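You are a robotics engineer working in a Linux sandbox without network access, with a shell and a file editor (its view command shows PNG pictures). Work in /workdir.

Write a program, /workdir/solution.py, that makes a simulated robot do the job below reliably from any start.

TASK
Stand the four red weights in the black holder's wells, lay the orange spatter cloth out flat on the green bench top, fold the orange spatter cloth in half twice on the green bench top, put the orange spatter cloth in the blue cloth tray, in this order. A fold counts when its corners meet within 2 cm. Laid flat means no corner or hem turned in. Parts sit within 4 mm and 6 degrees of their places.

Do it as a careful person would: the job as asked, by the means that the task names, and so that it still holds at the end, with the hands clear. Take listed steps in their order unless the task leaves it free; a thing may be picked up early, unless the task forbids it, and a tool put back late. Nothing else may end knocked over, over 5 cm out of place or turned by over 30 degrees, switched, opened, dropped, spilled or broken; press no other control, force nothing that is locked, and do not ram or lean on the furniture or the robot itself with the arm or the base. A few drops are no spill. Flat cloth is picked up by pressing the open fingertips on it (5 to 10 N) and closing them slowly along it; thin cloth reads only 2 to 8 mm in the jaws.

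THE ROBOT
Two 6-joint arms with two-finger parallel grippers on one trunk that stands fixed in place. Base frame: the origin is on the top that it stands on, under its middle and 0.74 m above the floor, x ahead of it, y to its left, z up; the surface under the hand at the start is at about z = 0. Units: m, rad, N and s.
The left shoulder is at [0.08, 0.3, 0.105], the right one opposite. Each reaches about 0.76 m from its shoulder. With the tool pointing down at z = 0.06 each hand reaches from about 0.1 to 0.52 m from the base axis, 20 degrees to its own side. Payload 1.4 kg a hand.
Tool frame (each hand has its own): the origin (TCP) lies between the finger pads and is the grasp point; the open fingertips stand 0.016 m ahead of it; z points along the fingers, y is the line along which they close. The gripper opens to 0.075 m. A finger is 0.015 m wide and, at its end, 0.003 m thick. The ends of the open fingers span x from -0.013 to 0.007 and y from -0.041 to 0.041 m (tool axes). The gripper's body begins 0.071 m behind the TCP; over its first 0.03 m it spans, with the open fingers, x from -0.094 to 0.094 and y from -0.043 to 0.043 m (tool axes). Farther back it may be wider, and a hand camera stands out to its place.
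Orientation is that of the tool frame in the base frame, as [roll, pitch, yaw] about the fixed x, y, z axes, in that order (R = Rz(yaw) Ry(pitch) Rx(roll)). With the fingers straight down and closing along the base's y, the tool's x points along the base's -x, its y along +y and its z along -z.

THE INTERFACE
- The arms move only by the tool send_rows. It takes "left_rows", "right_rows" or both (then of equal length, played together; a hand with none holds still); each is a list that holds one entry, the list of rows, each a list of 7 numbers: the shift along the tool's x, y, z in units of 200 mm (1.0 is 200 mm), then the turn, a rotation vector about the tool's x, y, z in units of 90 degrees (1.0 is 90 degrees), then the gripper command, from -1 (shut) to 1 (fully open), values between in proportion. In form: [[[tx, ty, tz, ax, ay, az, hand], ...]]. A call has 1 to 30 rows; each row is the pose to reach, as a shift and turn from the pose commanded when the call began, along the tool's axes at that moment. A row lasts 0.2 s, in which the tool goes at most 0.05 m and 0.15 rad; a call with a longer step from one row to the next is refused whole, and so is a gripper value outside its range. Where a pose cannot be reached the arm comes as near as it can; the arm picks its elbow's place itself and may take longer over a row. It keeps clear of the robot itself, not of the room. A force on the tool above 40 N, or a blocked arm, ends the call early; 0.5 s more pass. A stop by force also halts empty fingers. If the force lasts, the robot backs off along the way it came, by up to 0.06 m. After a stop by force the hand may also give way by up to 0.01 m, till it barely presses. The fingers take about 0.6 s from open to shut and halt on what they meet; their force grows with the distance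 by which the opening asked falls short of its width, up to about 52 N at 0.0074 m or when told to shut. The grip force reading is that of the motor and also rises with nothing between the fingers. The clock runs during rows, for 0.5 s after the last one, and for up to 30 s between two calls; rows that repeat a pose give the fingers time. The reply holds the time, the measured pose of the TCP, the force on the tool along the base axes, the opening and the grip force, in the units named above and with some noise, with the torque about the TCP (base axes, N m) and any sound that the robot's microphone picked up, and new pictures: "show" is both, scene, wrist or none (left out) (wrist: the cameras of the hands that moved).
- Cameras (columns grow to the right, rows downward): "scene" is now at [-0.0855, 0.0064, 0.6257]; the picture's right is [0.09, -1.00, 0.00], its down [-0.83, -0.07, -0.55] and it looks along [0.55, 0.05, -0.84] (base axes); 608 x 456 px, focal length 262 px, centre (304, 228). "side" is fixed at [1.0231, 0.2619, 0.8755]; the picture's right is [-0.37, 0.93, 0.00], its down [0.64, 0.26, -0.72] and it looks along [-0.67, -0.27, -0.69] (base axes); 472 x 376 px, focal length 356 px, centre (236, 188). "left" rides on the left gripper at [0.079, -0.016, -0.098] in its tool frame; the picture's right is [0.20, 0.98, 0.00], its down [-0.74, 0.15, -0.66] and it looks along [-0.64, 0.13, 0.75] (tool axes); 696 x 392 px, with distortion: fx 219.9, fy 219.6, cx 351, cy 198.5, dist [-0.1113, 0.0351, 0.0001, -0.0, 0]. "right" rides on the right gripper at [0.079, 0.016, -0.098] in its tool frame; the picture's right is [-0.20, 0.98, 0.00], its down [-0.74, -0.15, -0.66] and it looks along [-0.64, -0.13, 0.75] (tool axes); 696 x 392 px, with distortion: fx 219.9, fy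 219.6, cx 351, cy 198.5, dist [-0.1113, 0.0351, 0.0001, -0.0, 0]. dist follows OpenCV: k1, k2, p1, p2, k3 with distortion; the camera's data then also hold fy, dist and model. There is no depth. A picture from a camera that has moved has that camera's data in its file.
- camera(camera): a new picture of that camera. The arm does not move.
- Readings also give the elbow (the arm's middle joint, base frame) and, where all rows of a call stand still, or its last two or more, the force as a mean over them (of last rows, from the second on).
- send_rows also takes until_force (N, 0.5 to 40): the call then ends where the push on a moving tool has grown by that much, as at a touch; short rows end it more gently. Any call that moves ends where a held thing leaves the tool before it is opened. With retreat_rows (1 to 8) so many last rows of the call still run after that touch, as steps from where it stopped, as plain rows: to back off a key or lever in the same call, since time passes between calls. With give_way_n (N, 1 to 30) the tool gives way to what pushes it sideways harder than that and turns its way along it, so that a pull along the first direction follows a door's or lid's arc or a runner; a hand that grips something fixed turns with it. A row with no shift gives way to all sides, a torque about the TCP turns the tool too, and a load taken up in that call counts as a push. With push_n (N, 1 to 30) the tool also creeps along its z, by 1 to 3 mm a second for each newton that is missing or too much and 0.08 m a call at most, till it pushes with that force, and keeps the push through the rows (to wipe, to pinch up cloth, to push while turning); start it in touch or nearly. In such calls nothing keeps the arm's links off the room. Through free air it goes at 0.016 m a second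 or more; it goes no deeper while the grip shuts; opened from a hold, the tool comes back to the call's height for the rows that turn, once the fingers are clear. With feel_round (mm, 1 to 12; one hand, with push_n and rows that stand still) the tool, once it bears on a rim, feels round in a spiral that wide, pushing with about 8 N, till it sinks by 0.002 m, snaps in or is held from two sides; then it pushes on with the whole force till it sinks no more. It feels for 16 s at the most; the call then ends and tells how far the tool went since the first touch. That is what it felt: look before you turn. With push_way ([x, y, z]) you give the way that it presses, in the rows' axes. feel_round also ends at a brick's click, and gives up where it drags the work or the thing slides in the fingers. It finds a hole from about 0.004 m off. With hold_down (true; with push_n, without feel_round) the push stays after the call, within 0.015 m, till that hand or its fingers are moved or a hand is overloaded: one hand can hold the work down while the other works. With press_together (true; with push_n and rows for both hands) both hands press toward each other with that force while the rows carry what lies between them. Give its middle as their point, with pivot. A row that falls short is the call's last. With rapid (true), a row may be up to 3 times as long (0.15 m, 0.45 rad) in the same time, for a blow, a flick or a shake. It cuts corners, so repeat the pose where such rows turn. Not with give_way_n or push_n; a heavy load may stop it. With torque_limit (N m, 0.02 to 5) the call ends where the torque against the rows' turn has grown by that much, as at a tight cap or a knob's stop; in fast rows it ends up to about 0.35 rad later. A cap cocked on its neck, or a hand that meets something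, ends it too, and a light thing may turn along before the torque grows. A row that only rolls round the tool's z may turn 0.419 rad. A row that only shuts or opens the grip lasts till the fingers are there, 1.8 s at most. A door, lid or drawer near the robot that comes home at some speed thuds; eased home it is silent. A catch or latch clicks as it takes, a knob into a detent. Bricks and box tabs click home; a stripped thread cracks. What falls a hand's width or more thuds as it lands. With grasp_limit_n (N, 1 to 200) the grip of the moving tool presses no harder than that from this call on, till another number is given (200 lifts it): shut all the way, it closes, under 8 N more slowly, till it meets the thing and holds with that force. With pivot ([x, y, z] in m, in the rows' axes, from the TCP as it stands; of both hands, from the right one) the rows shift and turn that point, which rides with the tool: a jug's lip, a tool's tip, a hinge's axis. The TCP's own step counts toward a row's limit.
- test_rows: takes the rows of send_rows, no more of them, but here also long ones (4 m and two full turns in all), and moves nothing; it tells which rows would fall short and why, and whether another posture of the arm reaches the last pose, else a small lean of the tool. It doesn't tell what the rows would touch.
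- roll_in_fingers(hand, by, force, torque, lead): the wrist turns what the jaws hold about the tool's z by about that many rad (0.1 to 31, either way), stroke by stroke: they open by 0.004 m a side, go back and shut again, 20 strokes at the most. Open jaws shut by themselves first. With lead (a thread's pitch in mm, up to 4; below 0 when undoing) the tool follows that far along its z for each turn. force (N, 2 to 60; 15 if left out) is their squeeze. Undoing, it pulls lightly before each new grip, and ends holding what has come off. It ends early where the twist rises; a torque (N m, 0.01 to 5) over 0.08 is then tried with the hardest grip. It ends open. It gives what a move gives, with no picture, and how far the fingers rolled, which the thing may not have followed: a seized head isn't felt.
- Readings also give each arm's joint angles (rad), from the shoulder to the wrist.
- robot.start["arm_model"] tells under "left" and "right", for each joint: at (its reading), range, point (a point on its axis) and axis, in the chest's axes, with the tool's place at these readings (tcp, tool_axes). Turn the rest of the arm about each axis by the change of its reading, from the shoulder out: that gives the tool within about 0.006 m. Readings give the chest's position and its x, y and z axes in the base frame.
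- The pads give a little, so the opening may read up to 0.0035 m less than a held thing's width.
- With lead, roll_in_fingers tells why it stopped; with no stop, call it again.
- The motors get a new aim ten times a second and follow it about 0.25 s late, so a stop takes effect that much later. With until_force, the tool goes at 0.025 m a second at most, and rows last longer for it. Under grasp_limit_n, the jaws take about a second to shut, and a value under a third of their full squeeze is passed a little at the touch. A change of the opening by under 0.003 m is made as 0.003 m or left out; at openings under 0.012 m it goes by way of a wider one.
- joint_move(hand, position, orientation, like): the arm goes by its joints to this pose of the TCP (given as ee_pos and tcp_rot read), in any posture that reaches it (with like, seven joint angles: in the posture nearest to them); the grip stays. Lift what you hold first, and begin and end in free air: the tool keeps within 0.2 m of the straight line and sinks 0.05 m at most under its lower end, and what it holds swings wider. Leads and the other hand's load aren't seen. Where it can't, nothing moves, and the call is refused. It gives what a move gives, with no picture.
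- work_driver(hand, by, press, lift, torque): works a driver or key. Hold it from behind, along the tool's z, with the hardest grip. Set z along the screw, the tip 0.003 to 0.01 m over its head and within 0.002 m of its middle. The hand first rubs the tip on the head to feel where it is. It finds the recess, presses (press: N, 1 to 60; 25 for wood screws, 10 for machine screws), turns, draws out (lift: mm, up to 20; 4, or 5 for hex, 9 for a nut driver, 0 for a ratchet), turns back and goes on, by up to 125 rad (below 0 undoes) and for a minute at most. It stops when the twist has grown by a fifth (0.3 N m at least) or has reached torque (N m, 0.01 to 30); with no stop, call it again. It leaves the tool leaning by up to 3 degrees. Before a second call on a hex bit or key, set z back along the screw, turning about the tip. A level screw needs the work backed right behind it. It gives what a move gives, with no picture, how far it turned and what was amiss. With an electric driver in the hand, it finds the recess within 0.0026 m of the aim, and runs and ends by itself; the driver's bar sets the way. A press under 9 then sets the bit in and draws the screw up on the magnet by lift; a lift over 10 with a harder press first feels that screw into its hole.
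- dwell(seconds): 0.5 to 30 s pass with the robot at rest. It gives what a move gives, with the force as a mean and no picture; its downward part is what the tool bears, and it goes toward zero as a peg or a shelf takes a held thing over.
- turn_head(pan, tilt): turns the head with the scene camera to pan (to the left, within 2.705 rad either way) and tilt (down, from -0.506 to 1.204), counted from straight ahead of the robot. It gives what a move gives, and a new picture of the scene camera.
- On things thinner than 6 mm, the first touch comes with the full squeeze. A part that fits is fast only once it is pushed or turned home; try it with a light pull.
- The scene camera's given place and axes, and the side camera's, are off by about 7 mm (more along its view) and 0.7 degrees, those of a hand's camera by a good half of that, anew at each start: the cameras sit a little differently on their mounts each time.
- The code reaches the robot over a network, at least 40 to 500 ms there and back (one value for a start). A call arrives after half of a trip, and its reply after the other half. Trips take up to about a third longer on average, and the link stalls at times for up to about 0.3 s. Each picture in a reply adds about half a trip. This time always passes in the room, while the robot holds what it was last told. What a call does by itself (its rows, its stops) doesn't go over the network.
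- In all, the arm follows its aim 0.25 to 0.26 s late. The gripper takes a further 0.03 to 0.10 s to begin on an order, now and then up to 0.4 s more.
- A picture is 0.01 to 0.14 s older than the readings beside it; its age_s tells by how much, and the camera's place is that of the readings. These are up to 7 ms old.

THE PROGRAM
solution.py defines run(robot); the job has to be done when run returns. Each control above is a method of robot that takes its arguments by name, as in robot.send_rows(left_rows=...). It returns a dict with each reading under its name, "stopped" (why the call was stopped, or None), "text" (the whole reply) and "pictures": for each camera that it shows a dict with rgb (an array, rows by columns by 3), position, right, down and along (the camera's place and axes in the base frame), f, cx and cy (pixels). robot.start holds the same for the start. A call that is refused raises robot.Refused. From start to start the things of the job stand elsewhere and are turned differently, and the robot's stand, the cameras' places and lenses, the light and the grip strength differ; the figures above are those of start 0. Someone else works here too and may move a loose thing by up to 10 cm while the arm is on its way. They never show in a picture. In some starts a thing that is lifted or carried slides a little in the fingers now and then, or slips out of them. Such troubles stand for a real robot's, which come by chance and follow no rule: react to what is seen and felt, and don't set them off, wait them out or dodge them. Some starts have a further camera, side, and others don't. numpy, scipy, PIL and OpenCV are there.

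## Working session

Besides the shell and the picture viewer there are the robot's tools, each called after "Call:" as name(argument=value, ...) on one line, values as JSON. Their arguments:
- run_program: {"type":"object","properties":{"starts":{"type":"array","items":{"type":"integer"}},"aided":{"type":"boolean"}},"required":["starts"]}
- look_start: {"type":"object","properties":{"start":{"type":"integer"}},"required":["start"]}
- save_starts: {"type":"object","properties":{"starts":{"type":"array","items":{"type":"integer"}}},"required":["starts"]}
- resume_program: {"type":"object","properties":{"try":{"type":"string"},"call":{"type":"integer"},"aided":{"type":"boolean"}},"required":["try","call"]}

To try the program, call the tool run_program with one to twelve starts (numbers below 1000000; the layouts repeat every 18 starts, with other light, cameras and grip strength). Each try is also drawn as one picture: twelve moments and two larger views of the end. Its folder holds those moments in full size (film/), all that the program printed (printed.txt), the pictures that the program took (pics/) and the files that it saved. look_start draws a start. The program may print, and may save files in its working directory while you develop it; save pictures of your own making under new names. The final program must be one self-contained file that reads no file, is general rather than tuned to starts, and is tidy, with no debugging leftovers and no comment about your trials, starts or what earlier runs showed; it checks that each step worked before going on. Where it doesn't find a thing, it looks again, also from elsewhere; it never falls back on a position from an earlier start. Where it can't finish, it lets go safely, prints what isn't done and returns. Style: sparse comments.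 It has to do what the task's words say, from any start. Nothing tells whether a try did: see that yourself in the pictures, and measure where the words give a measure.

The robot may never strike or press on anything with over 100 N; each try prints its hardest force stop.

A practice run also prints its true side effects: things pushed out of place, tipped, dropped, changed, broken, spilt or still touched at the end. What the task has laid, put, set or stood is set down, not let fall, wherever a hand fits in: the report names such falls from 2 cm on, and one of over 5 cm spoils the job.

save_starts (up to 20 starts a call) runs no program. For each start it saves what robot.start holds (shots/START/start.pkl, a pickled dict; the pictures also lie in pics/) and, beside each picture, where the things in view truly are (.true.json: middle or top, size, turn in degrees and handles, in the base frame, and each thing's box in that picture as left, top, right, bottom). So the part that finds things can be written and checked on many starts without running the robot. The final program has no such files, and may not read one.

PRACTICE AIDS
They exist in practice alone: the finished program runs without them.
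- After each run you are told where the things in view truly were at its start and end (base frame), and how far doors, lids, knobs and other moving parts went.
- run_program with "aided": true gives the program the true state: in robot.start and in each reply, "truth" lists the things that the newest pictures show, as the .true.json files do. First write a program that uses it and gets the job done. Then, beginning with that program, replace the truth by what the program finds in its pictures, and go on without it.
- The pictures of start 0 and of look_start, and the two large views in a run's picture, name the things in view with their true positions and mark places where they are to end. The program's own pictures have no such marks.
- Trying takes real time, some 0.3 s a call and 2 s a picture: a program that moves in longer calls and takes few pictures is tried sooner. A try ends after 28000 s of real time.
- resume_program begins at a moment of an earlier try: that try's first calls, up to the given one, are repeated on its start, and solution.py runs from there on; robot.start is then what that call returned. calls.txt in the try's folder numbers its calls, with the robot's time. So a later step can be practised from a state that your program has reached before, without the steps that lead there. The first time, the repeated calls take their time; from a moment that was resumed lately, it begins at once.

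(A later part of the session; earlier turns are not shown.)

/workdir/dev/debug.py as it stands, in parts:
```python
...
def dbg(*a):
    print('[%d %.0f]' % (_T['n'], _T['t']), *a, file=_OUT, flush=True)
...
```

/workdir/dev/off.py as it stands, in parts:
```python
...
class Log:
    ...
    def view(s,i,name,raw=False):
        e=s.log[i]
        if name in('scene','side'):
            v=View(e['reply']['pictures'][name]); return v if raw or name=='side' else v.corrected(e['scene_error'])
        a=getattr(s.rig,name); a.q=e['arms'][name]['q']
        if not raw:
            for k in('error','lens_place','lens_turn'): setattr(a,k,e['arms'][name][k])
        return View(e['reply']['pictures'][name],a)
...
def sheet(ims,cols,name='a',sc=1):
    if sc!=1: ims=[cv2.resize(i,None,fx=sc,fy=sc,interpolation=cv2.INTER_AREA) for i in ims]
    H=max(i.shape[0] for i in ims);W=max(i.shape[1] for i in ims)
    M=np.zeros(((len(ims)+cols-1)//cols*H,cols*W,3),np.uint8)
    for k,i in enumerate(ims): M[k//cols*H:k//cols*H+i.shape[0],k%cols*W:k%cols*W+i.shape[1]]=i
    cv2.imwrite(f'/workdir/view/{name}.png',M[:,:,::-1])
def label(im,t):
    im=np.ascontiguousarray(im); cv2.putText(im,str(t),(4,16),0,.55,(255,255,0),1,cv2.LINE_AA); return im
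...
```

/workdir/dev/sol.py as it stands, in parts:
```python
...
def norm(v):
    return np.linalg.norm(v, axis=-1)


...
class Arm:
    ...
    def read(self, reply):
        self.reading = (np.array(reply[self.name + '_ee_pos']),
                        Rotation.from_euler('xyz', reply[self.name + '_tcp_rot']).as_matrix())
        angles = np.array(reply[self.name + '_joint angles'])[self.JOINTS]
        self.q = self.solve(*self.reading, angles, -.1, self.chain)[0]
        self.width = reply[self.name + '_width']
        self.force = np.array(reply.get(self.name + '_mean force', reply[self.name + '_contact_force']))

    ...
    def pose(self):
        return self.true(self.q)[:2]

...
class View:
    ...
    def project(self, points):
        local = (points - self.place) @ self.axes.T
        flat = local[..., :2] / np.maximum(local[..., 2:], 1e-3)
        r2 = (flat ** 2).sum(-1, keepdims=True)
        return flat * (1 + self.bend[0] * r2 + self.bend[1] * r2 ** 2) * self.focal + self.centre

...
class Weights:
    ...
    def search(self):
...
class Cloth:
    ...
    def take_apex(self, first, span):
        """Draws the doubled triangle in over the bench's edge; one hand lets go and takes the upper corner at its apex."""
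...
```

View /workdir/view/a.png

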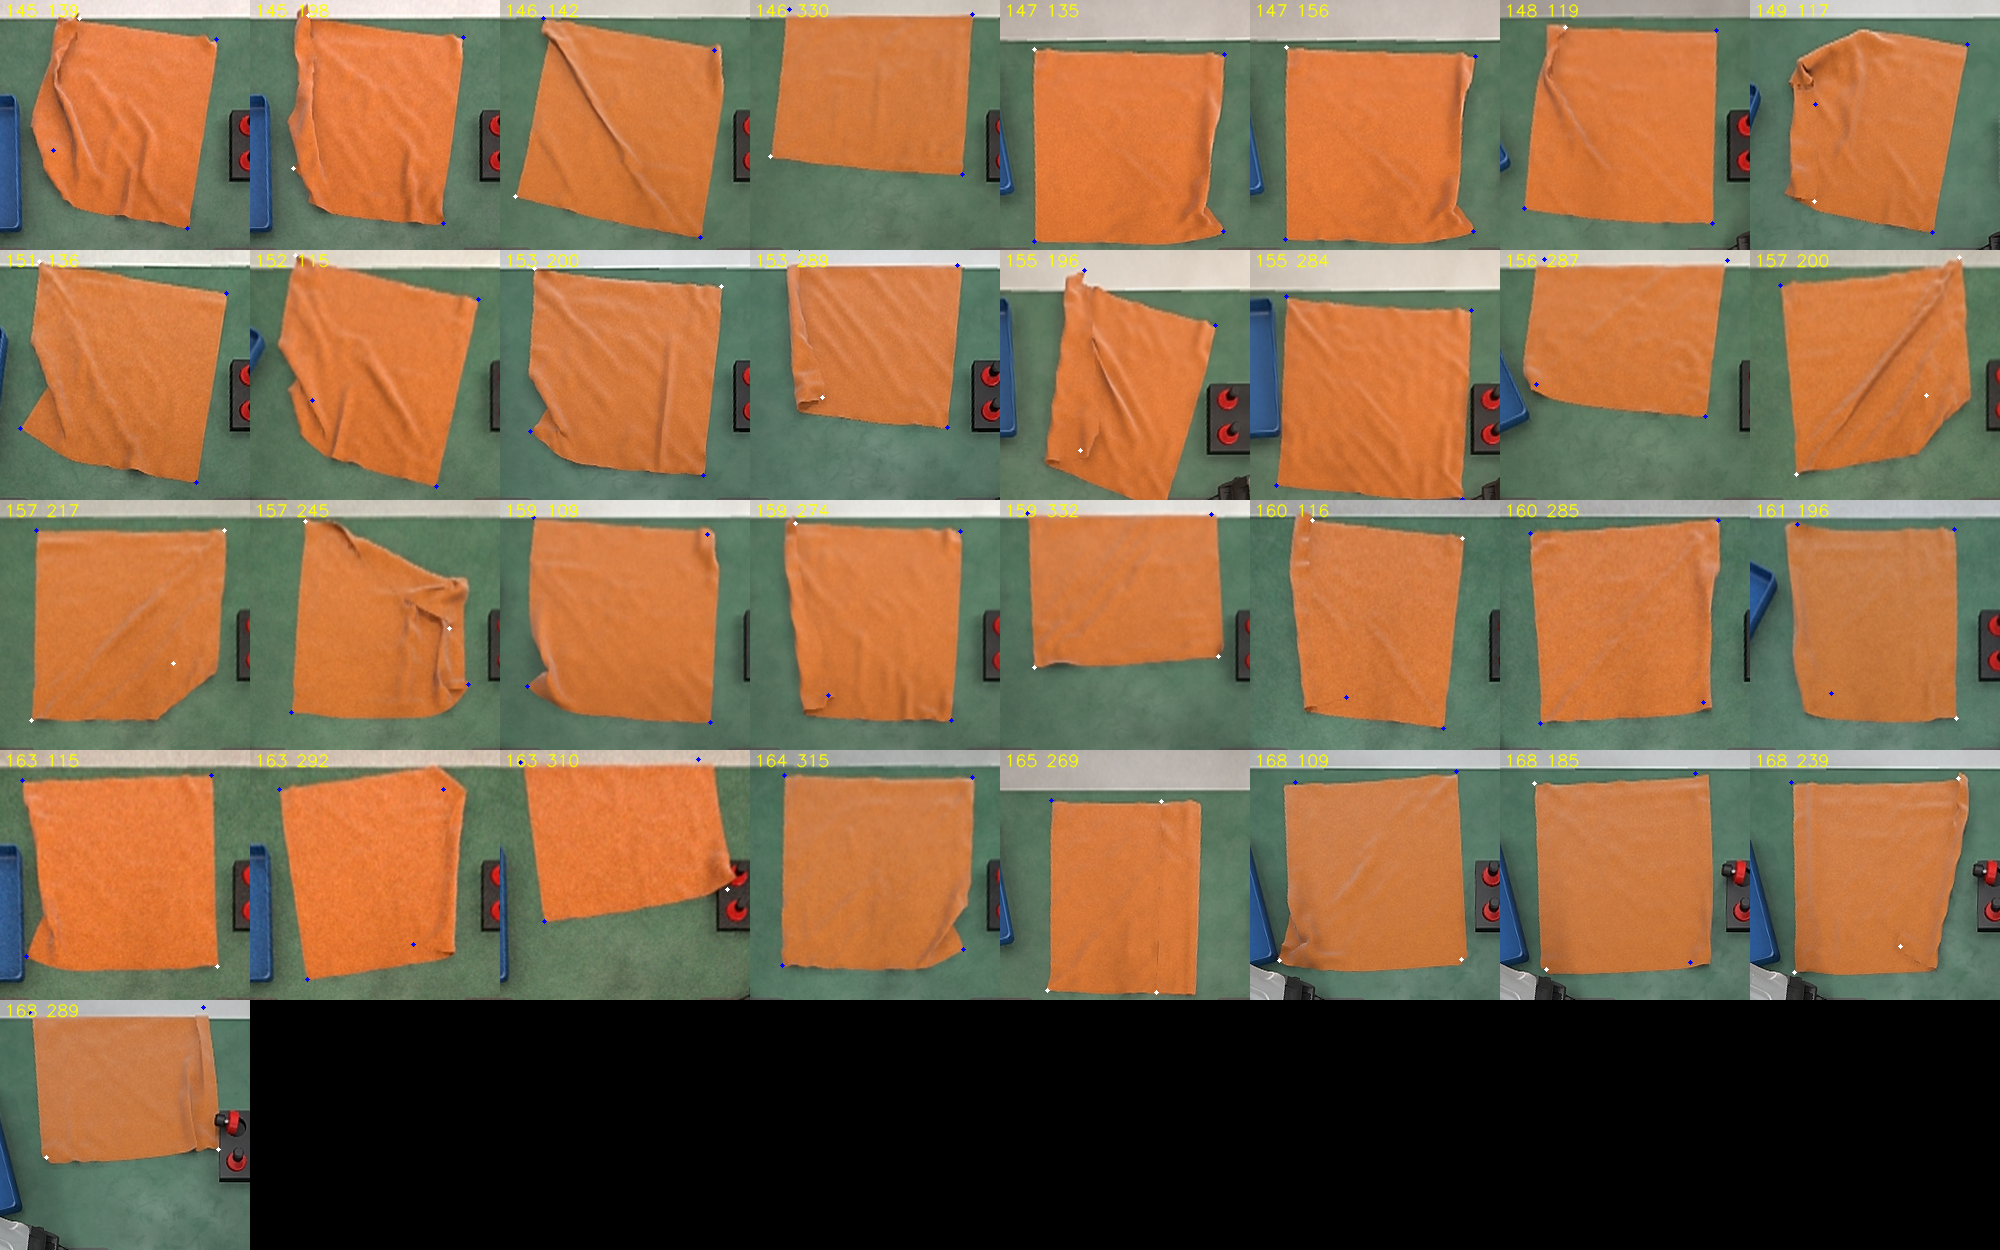

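```bash
cd /workdir/dev; python3 - <<'E'
from off import *
for d in sorted(glob.glob('/workdir/runs/05[05]*')):
    L=Log(d); last=None
    for i,e in enumerate(L.log):
        W={t['name']:np.array(t['centre']) for t in e['reply'].get('truth',[]) if 'weight' in t['name']}
        H=[t for t in e['reply'].get('truth',[]) if 'tray' in t['name'] or 'holder' in t['name']]
        W.update({t['name']:np.array(t.get('top',t.get('centre'))) for t in H})
        if 'extra' in e and last is None: last={}
        if last is None: continue
        for k,v in W.items():
            if k in last and norm(v-last[k][1])>.004: print(d[-12:],last[k][0],e['n'],k,last[k][1],v,e.get('tag'))
            last[k]=(e['n'],v)
E
grep -n "^\[1[2-8][0-9] " ../runs/055_start168/dbg.txt | grep -v " fit \|held\|PRESSED" | cut -c1-170 | head -70
```

```text
050_start144 200 201 cloth tray [0.287 0.364 0.004] [0.291 0.557 0.004] None
050_start144 200 201 blue cloth tray [0.287 0.364 0.015] [0.291 0.557 0.015] None
050_start144 201 202 cloth tray [0.291 0.557 0.004] [0.286 0.604 0.004] None
050_start144 201 202 blue cloth tray [0.291 0.557 0.015] [0.286 0.604 0.015] None
055_start158 184 185 cloth tray [0.33  0.337 0.004] [0.292 0.154 0.004] None
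055_start158 184 185 blue cloth tray [0.33  0.337 0.015] [0.292 0.154 0.015] None
055_start158 188 189 cloth tray [0.292 0.154 0.004] [ 0.277 -0.025  0.004] None
055_start158 188 189 blue cloth tray [0.292 0.154 0.015] [ 0.277 -0.025  0.015] None
055_start158 273 274 cloth tray [ 0.277 -0.025  0.004] [ 0.283 -0.026  0.004] None
055_start158 273 274 blue cloth tray [ 0.277 -0.025  0.015] [ 0.283 -0.026  0.015] None
055_start158 276 277 cloth tray [ 0.285 -0.026  0.004] [ 0.294 -0.021  0.004] None
055_start158 276 277 blue cloth tray [ 0.285 -0.026  0.015] [ 0.294 -0.021  0.015] None
055_start158 277 278 cloth tray [ 0.294 -0.021  0.004] [ 0.296 -0.147  0.165] None
055_start158 277 278 blue cloth tray [ 0.294 -0.021  0.015] [ 0.29  -0.14   0.172] None
055_start158 278 279 cloth tray [ 0.296 -0.147  0.165] [ 0.289 -0.131  0.177] None
055_start158 278 279 blue cloth tray [ 0.29  -0.14   0.172] [ 0.283 -0.125  0.184] None
055_start158 279 280 cloth tray [ 0.289 -0.131  0.177] [ 0.289 -0.117  0.178] None
055_start158 279 280 blue cloth tray [ 0.283 -0.125  0.184] [ 0.283 -0.111  0.185] None
055_start158 280 281 cloth tray [ 0.289 -0.117  0.178] [ 0.288 -0.105  0.191] None
055_start158 280 281 blue cloth tray [ 0.283 -0.111  0.185] [ 0.282 -0.1    0.198] None
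055_start158 281 282 cloth tray [ 0.288 -0.105  0.191] [ 0.285 -0.102  0.193] None
055_start158 281 282 blue cloth tray [ 0.282 -0.1    0.198] [ 0.279 -0.096  0.2  ] None
055_start158 283 284 cloth tray [ 0.285 -0.102  0.193] [ 0.286 -0.088  0.19 ] None
055_start158 283 284 blue cloth tray [ 0.279 -0.096  0.2  ] [ 0.28  -0.083  0.197] None
055_start158 285 286 cloth tray [ 0.286 -0.088  0.19 ] [ 0.276 -0.062  0.103] None
055_start158 285 286 blue cloth tray [ 0.28  -0.082  0.197] [ 0.271 -0.059  0.112] None
055_start158 286 287 cloth tray [ 0.276 -0.062  0.103] [ 0.356 -0.187  0.315] None
055_start158 286 287 blue cloth tray [ 0.271 -0.059  0.112] [ 0.348 -0.18   0.317] None
055_start158 287 288 cloth tray [ 0.356 -0.187  0.315] [0.369 0.44  0.109] None
055_start158 287 288 blue cloth tray [ 0.348 -0.18   0.317] [0.364 0.438 0.118] None
055_start158 289 290 cloth tray [0.369 0.441 0.109] [ 0.441 -0.145  0.331] None
055_start158 289 290 blue cloth tray [0.364 0.438 0.118] [ 0.434 -0.136  0.332] None
055_start158 290 291 cloth tray [ 0.441 -0.145  0.331] [0.355 0.238 0.056] None
055_start158 290 291 blue cloth tray [ 0.434 -0.136  0.332] [0.353 0.236 0.067] None
055_start158 299 300 cloth tray [0.356 0.237 0.056] [ 0.291 -0.099  0.183] None
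055_start158 299 300 blue cloth tray [0.353 0.235 0.067] [ 0.284 -0.095  0.19 ] None
055_start158 300 301 cloth tray [ 0.291 -0.099  0.183] [ 0.289 -0.087  0.184] None
055_start158 300 301 blue cloth tray [ 0.284 -0.095  0.19 ] [ 0.282 -0.083  0.191] None
055_start158 301 302 cloth tray [ 0.289 -0.087  0.184] [ 0.287 -0.07   0.193] None
055_start158 301 302 blue cloth tray [ 0.282 -0.083  0.191] [ 0.28  -0.066  0.2  ] None
055_start158 302 303 cloth tray [ 0.287 -0.07   0.193] [ 0.285 -0.063  0.193] None
055_start158 302 303 blue cloth tray [ 0.28  -0.066  0.2  ] [ 0.278 -0.059  0.201] None
055_start158 305 306 cloth tray [ 0.284 -0.06   0.195] [ 0.354 -0.103  0.004] None
055_start158 305 306 blue cloth tray [ 0.277 -0.056  0.203] [ 0.354 -0.103  0.015] None
055_start161 262 263 cloth tray [0.389 0.381 0.004] [0.367 0.389 0.004] None
055_start161 262 263 blue cloth tray [0.389 0.381 0.015] [0.367 0.389 0.015] None
055_start168 118 119 red cloth weight [ 0.348 -0.073  0.028] [ 0.351 -0.05   0.028] None
175:[121 365]    true take_far_end [[0.496, 0.28, 0.002], [0.335, 0.038, 0.001], [0.528, 0.231, 0.006], [0.481, 0.5, 0.174]]
176:[121 365] > take [.] 
177:[122 372]    PINCH right [0.3614 0.0684] head 1.00 z [ 0.1079  0.1668 -0.9801] [0.251 0.04  0.233 0.448]
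180:[127 382] > stretch [0.362 0.1722 0.34] 
185:[131 389] < stretch 0.5028
186:[132 389]    true stretch 0.503 [[0.392, 0.153, 0.055], [0.367, -0.094, 0.302], [0.417, 0.182, 0.082], [0.373, 0.433, 0.341]] 0.19
187:[132 389] > take_apex [left 0.495] 
191:[135 401] > let_go [left] 
192:[138 408]    true take_apex [[0.467, 0.115, 0.002], [0.243, -0.162, 0.075], [0.476, 0.132, 0.008], [0.244, 0.24, 0.015]]
193:[138 408] > take [. 0.04 0.0028] 
194:[139 414]    PINCH left [0.4513 0.1283] head -0.67 z [ 0.  0. -1.] [0.021 0.357 0.025 0.236]
199:[146 428] !! Stopped the cloth is not in the fingers
201:[146 428] RECOVER the cloth is not in the fingers
202:[150 436]    true take_apex [[0.464, 0.116, 0.001], [0.243, -0.162, 0.074], [0.477, 0.129, 0.001], [0.249, 0.236, 0.015]]
203:[150 436] > take [. 0.03 0.0028] 
204:[151 442]    PINCH left [0.4386 0.1273] head 0.24 z [ 0.  0. -1.] [0.028 0.349 0.038 0.219]
207:[157 454] !! Stopped the cloth is not in the fingers
209:[157 454] RECOVER the cloth is not in the fingers
210:[160 461]    true take_apex [[0.469, 0.113, 0.002], [0.243, -0.162, 0.074], [0.482, 0.132, 0.009], [0.253, 0.233, 0.015]]
211:[160 461] > take [. 0.024 0.0028] 
212:[161 467]    PINCH left [0.4513 0.1231] head -0.63 z [ 0.  0. -1.] [0.02  0.353 0.032 0.227]
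215:[166 477] > stretch [0.342 0.1722 0.42] 
219:[170 486] SHORT right goal [ 0.342  -0.0189  0.42  ] is [ 0.3448 -0.0002  0.419 ]
221:[170 486] < stretch 0.3544
222:[171 486]    true stretch 0.354 [[0.406, 0.08, 0.082], [0.359, 0.0, 0.38], [0.351, 0.383, 0.431], [0.356, 0.331, 0.032]] 0.09
223:[171 486] > lay_out [0.3494] 
225:[173 494] SHORT right goal [ 0.662  -0.0026  0.035 ] is [0.659  0.0009 0.021 ]
227:[174 494]    true lay_out [[0.369, 0.042, 0.001], [0.679, -0.026, -0.01], [0.685, 0.348, 0.045], [0.293, 0.328, 0.01]]
228:[174 494]    hem [312 308 304 302 298 296 294 294 290 288 286 288 286] area 0.61
231:[177 506]    true lay_out [[0.312, 0.01, 0.001], [0.663, -0.026, -0.004], [0.663, 0.351, 0.047], [0.27, 0.322, 0.01]]
232:[177 506]    hem [292 288 284 282 280 278 274 272 270 266 266 264 264] area 0.66
233:[177 506] > let_go [left right] 
236:[181 518]    TRAYAT [0.2732 0.5541 0.2521] [0.274, 0.555, 0.004]
237:[181 518]    TRUE [[0.312, 0.01, 0.001], [0.583, -0.002, -0.111], [0.61, 0.377, -0.068], [0.272, 0.322, 0.01]] 0.74 gaps [293 315 351 382 465 478]
239:[181 518]    SHEET c [0.4397 0.1651] yaw 0.08 d [0.2896 0.3366] w [0.3801 0.3654] flaw 0.0083 area 0.702
240:[181 518] > draw_back [.] 
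241:[181 518]    hem [292 290 288 286 282 280 278 274 272 270 266 268 264] area 0.70
242:[181 518] > draw [[0.4854 0.166  0.1333] [0.347  0.1722 0.    ]] 
243:[181 518] !! Stopped out of reach
244:[181 518] !! Stopped out of reach
245:[181 518] !! Stopped out of reach
246:[181 518] !! Stopped out of reach
247:[181 518] !! Stopped out of reach
248:[181 518] !! Stopped out of reach
249:[181 518] !! Stopped out of reach
250:[181 518] !! Stopped out of reach
251:[181 518] !! Stopped out of reach
252:[181 518] !! Stopped out of reach
253:[181 518] !! Stopped out of reach
254:[181 518] !! Stopped out of reach
255:[181 518] !! Stopped out of reach
256:[181 518] !! Stopped out of reach
257:[181 518] !! Stopped out of reach
258:[181 518] !! Stopped out of reach
259:[181 518] !! Stopped out of reach
260:[181 518] !! Stopped out of reach
261:[181 518] !! Stopped out of reach
262:[181 518] !! Stopped out of reach
263:[181 518] !! Stopped out of reach
264:[181 518] > slide [.] 
267:[185 539]    TRAYAT [0.2732 0.5541 0.2521] [0.274, 0.555, 0.004]
268:[185 539]    TRUE [[0.171, 0.039, 0.001], [0.58, 0.029, 0.001], [0.557, 0.376, 0.004], [0.156, 0.351, 0.01]] 0.91 gaps [312 348 402 409 512 532]
270:[185 539]    SHEET c [0.3594 0.1835] yaw 0.03 d [0.4118 0.4098] w [0.3773 0.3668] flaw 0.0089 area 0.922
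271:[185 539] > spread [.] 
272:[185 539] > hem_corners [.] 
273:[185 539] > take_tip [.] 
274:[185 539] > take [.] 
275:[187 551]    PINCH left [0.1879 0.0305] head -3.04 z [ 0.  0. -1.] [0.019 0.392 0.506 0.322]
```

```bash
cd /workdir/dev; grep "^\[1\(09\|1[0-9]\) " ../runs/055_start168/dbg.txt | grep -v " fit \|PRESSED" | cut -c1-200; python3 - <<'E'
from off import *
L=Log('/workdir/runs/055_start168')
for e in L.log:
    if 112<=e['n']<=121:
        T=[t for t in e['reply'].get('truth',[]) if 'spatter' in t['name']]
        print(e['n'],e['name'],np.round(e['reply'].get('left_ee_pos'),3),np.round(e['reply'].get('right_ee_pos'),3),T and np.round(T[0]['own_corners'],2).tolist(),[ (t['centre'],t.get('tilt'),t.get('size')) for t in e['reply'].get('truth',[]) if t['name']=='red cloth weight'])
print([t for t in L.log[120]['reply']['truth'] if 'weight' in t['name']])
E
```

```text
[109 324]    TRAYAT [0.2732 0.5541 0.2521] [0.274, 0.555, 0.004]
[109 324]    TRUE [[0.584, 0.002, 0.002], [0.559, 0.35, 0.001], [0.176, 0.384, 0.015], [0.177, -0.009, 0.01]] 0.91 gaps [349 385 393 407 524 559]
[109 324]    SHEET c [0.3658 0.1828] yaw 0.04 d [0.4127 0.3956] w [0.379  0.3982] flaw 0.0113 area 0.929
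[109 324] > spread [.] 
[109 324] > hem_corners [.] 
[109 324] > take_tip [.] 
[109 324] > take [.] 
[111 335]    PINCH left [0.197  0.0164] head -2.86 z [ 0.  0. -1.] [0.387 0.492 0.368 0.032]
[116 350]    held [('left', 0.0024)]
[116 350] < take_tip left
[116 350] > take_far_end [left] 
[117 352]    held [('left', 0.0024)]
[118 356]    held [('left', 0.0024)]
112 send_rows [0.181 0.008 0.019] [ 0.093 -0.595  0.139] [[0.58, 0.0, 0.0], [0.56, 0.35, 0.0], [0.18, 0.38, 0.02], [0.18, -0.01, 0.01]] [([0.272, -0.148, 0.028], 0, [0.04, 0.04, 0.046]), ([0.346, -0.147, 0.028], 0, [0.04, 0.04, 0.046]), ([0.273, -0.074, 0.028], 0, [0.04, 0.04, 0.046]), ([0.348, -0.073, 0.028], 0, [0.04, 0.04, 0.046])]
113 send_rows [0.183 0.006 0.019] [ 0.093 -0.596  0.139] [[0.58, -0.0, 0.0], [0.56, 0.35, 0.0], [0.15, 0.38, 0.01], [0.18, 0.0, 0.01]] [([0.272, -0.148, 0.028], 0, [0.04, 0.04, 0.046]), ([0.346, -0.147, 0.028], 0, [0.04, 0.04, 0.046]), ([0.273, -0.074, 0.028], 0, [0.04, 0.04, 0.046]), ([0.348, -0.073, 0.028], 0, [0.04, 0.04, 0.046])]
114 send_rows [0.184 0.005 0.019] [ 0.093 -0.596  0.139] [[0.58, -0.0, 0.0], [0.55, 0.35, 0.0], [0.15, 0.37, 0.01], [0.17, 0.0, 0.01]] [([0.272, -0.148, 0.028], 0, [0.04, 0.04, 0.046]), ([0.346, -0.147, 0.028], 0, [0.04, 0.04, 0.046]), ([0.273, -0.074, 0.028], 0, [0.04, 0.04, 0.046]), ([0.348, -0.073, 0.028], 0, [0.04, 0.04, 0.046])]
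115 send_rows [0.184 0.005 0.019] [ 0.093 -0.596  0.139] [[0.58, -0.0, 0.0], [0.55, 0.35, 0.0], [0.15, 0.37, 0.01], [0.17, 0.0, 0.01]] [([0.272, -0.148, 0.028], 0, [0.04, 0.04, 0.046]), ([0.346, -0.147, 0.028], 0, [0.04, 0.04, 0.046]), ([0.273, -0.074, 0.028], 0, [0.04, 0.04, 0.046]), ([0.348, -0.073, 0.028], 0, [0.04, 0.04, 0.046])]
116 send_rows [0.184 0.008 0.041] [ 0.093 -0.596  0.14 ] [[0.58, -0.01, 0.0], [0.55, 0.35, 0.0], [0.15, 0.37, 0.01], [0.17, 0.01, 0.03]] [([0.272, -0.148, 0.028], 0, [0.04, 0.04, 0.046]), ([0.346, -0.147, 0.028], 0, [0.04, 0.04, 0.046]), ([0.273, -0.074, 0.028], 0, [0.04, 0.04, 0.046]), ([0.348, -0.073, 0.028], 0, [0.04, 0.04, 0.046])]
117 send_rows [ 0.238 -0.006  0.224] [ 0.093 -0.597  0.14 ] [[0.53, -0.04, 0.0], [0.49, 0.31, 0.0], [0.09, 0.22, 0.01], [0.23, -0.01, 0.21]] [([0.272, -0.148, 0.028], 0, [0.04, 0.04, 0.046]), ([0.346, -0.147, 0.028], 0, [0.04, 0.04, 0.046]), ([0.273, -0.074, 0.028], 0, [0.04, 0.04, 0.046]), ([0.348, -0.073, 0.028], 0, [0.04, 0.04, 0.046])]
118 send_rows [ 0.368 -0.035  0.518] [ 0.093 -0.596  0.14 ] [[0.45, -0.12, 0.15], [0.32, -0.01, 0.0], [0.4, -0.12, 0.15], [0.36, -0.06, 0.51]] [([0.272, -0.148, 0.028], 0, [0.04, 0.04, 0.046]), ([0.346, -0.147, 0.028], 0, [0.04, 0.04, 0.046]), ([0.273, -0.074, 0.028], 0, [0.04, 0.04, 0.046]), ([0.348, -0.073, 0.028], 0, [0.04, 0.04, 0.046])]
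119 send_rows [0.458 0.417 0.228] [ 0.093 -0.597  0.14 ] [[0.48, 0.24, 0.0], [0.31, 0.02, 0.0], [0.52, 0.19, 0.01], [0.47, 0.42, 0.22]] [([0.272, -0.148, 0.028], 0, [0.04, 0.04, 0.046]), ([0.346, -0.147, 0.028], 0, [0.04, 0.04, 0.046]), ([0.273, -0.074, 0.028], 0, [0.04, 0.04, 0.046]), ([0.351, -0.05, 0.028], 81, [0.04, 0.04, 0.046])]
120 send_rows [0.469 0.491 0.181] [ 0.093 -0.597  0.14 ] [[0.5, 0.28, 0.0], [0.34, 0.04, 0.0], [0.53, 0.23, 0.01], [0.48, 0.5, 0.17]] [([0.272, -0.148, 0.028], 0, [0.04, 0.04, 0.046]), ([0.346, -0.147, 0.028], 0, [0.04, 0.04, 0.046]), ([0.273, -0.074, 0.028], 0, [0.04, 0.04, 0.046]), ([0.351, -0.05, 0.028], 81, [0.04, 0.04, 0.046])]Traceback (most recent call last):
  File "<stdin>", line 6, in <module>
    return _wrapfunc(a, 'round', decimals=decimals, out=out)
    return _wrapit(obj, method, *args, **kwds)
    result = getattr(arr, method)(*args, **kwds)
TypeError: unsupported operand type(s) for *: 'NoneType' and 'float'
```

```bash
cd /workdir/runs; for d in 055*; do echo $d $(tail -1 $d/dbg.txt) $(python3 -c "
import pickle,time
L=pickle.load(open('$d/log.pkl','rb'))['log']; print(time.strftime('%H:%M',time.gmtime(L[0]['wall'])),time.strftime('%H:%M',time.gmtime(L[-1]['wall'])), 'weights done', [round(e['wall']-L[0]['wall']) for e in L if 'extra' in e][0])"); done
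```

```text
055_start156 [288 829] real 3608 03:46 04:46 weights done 266
055_start157 [314 840] real 3675 03:46 04:47 weights done 247
055_start158 [331 866] real 3991 03:46 04:53 weights done 253
055_start159 [333 952] real 3686 03:46 04:48 weights done 251
055_start160 [302 826] real 3534 03:46 04:45 weights done 261
055_start161 [315 803] real 3445 03:46 04:43 weights done 251
055_start162 [285 816] real 3191 03:46 04:40 weights done 254
055_start163 [311 822] real 3258 03:46 04:41 weights done 247
055_start164 [316 810] real 3668 03:46 04:47 weights done 254
055_start165 [323 861] real 3553 03:46 04:46 weights done 368
055_start166 [316 829] real 3666 03:46 04:48 weights done 291
055_start168 [290 830] real 3498 03:46 04:44 weights done 298
```

```bash
cd /workdir/dev; cat > t_hang.py <<'E'
from off import *
import re
out=[]
for d in sorted(glob.glob('/workdir/runs/'+sys.argv[1])):
    L=Log(d); txt=open(d+'/dbg.txt').read(); last=None
    for i,e in enumerate(L.log):
        T=[t for t in e['reply'].get('truth',[]) if 'spatter' in t['name']]
        if 'stretch' in e.get('tag',''):
            last=None
            if re.search(r'\[%d \d+\] > lay_out'%e['n'],txt):
                C=np.array(T[0]['own_corners']); v=L.view(i,'scene'); u0=int(v.project(C.mean(0))[0]); im=np.pad(v.rgb,((0,0),(300,300),(0,0)))[0:300,u0+300-210:u0+300+210].copy()
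                im=np.clip(im*(120/max(np.median(v.rgb[...,1]),60)),0,255).astype(np.uint8)
                for u in v.project(C)-[u0-210,0]: cv2.circle(im,tuple(u.astype(int)),2,(255,255,255),-1)
                last=(im,'%s %d %s'%(d[-3:],e['n'],e['tag'].split()[-1]))
        if 'extra' in e and last and not re.search(r'\[%d \d+\] > draw_back'%e['n'],txt):
            out.append((T[0]['lies_open'],label(last[0],last[1]+' -> %.2f'%T[0]['lies_open']))); last=None
out.sort(key=lambda o:o[0]); lo,hi=float(sys.argv[2]),float(sys.argv[3])
ims=[im for s,im in out if lo<=s<=hi]; print(len(ims)); sheet(ims[:30],5,sc=.9)
E
python3 t_hang.py '05[05]*' .1 .93
```

```text
36
```

View /workdir/view/a.png

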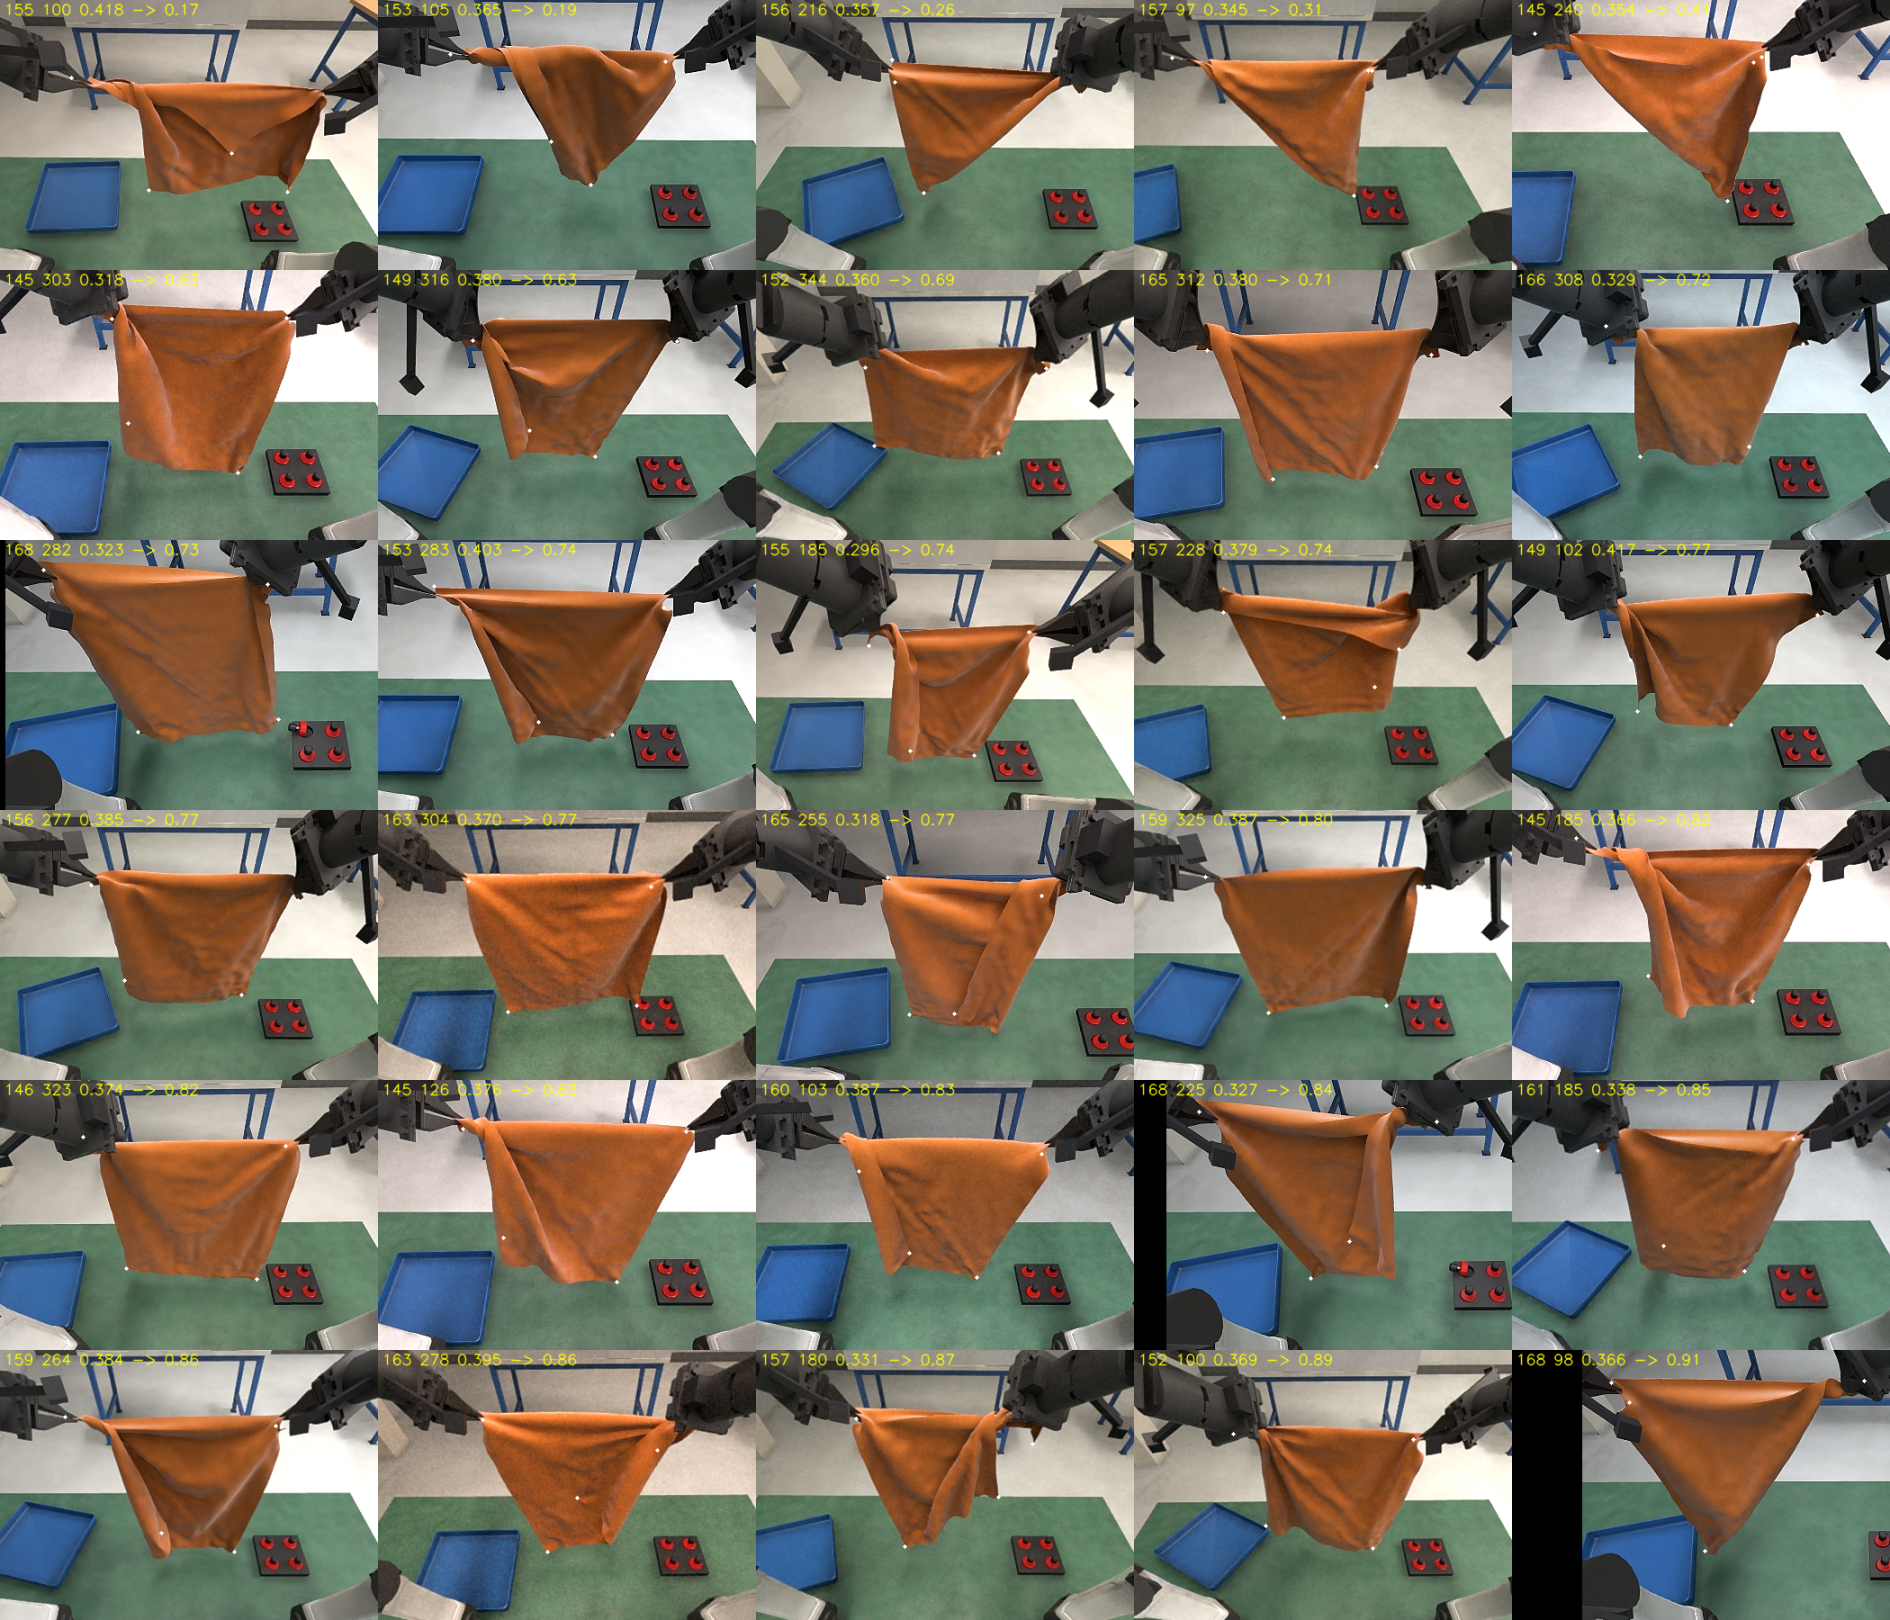

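```bash
cd /workdir/dev; grep -n "def snap" -A8 debug.py; cat > t_tri.py <<'E'
from off import *
import re
out=[]
for d in sorted(glob.glob('/workdir/runs/'+sys.argv[1])):
    L=Log(d); txt=open(d+'/dbg.txt').read(); last=None
    for i,e in enumerate(L.log):
        T=[t for t in e['reply'].get('truth',[]) if 'spatter' in t['name']]
        if 'stretch' in e.get('tag',''):
            if re.search(r'\[%d \d+\] > take_apex'%e['n'],txt):
                goes=re.search(r'\[%d \d+\] > take_apex.*?let_go \[(\w+)'%e['n'],txt,re.S).group(1)
                C=np.array(T[0]['own_corners']); v=L.view(i,'scene')
                for a in L.rig.arms: a.error=e['arms'][a.name]['error']; a.q=e['arms'][a.name]['q']
                u0=v.project((L.rig.left.pose[0]+L.rig.right.pose[0])/2).astype(int); im=np.pad(v.rgb,((100,0),(300,300),(0,0)))[u0[1]+100-50:u0[1]+100+130,u0[0]+300-190:u0[0]+300+190].copy()
                im=np.clip(im*(135/max(np.median(v.rgb[...,1]),60)),0,255).astype(np.uint8)
                if goes=='left': im=im[:,::-1]
                last=(cv2.resize(im,None,fx=1.25,fy=1.25,interpolation=cv2.INTER_CUBIC),'%s %d'%(d[-3:],e['n']))
        if 'extra' in e and last and not re.search(r'\[%d \d+\] > draw_back'%e['n'],txt):
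            out.append((T[0]['lies_open'],label(last[0],last[1]+' -> %.2f'%T[0]['lies_open']))); last=None
out.sort(key=lambda o:o[0]); lo,hi=float(sys.argv[2]),float(sys.argv[3])
ims=[im for s,im in out if lo<=s<=hi]; print(len(ims)); sheet(ims[:28],4)
E
python3 t_tri.py '05[05]*' .6 .93; cp ../view/a.png ../view/b.png; python3 t_tri.py '05[05]*' .945 1.1
```

```text
61:def snap(rig, t, cams=('scene',)):
62-    if not globals().get('SNAP', True): return
63-    views = rig.views
64-    for cam in cams:
65-        if cam == 'side' and 'side' not in globals().get('_START', rig.robot.start)['pictures']: continue
66-        rig.call('camera', camera=cam); tag(t)
67-    rig.views = views
68-    c, o = tcloth()
69-    if c is not None: dbg('   true', t, np.round(c, 3).tolist(), o)
28
23
```

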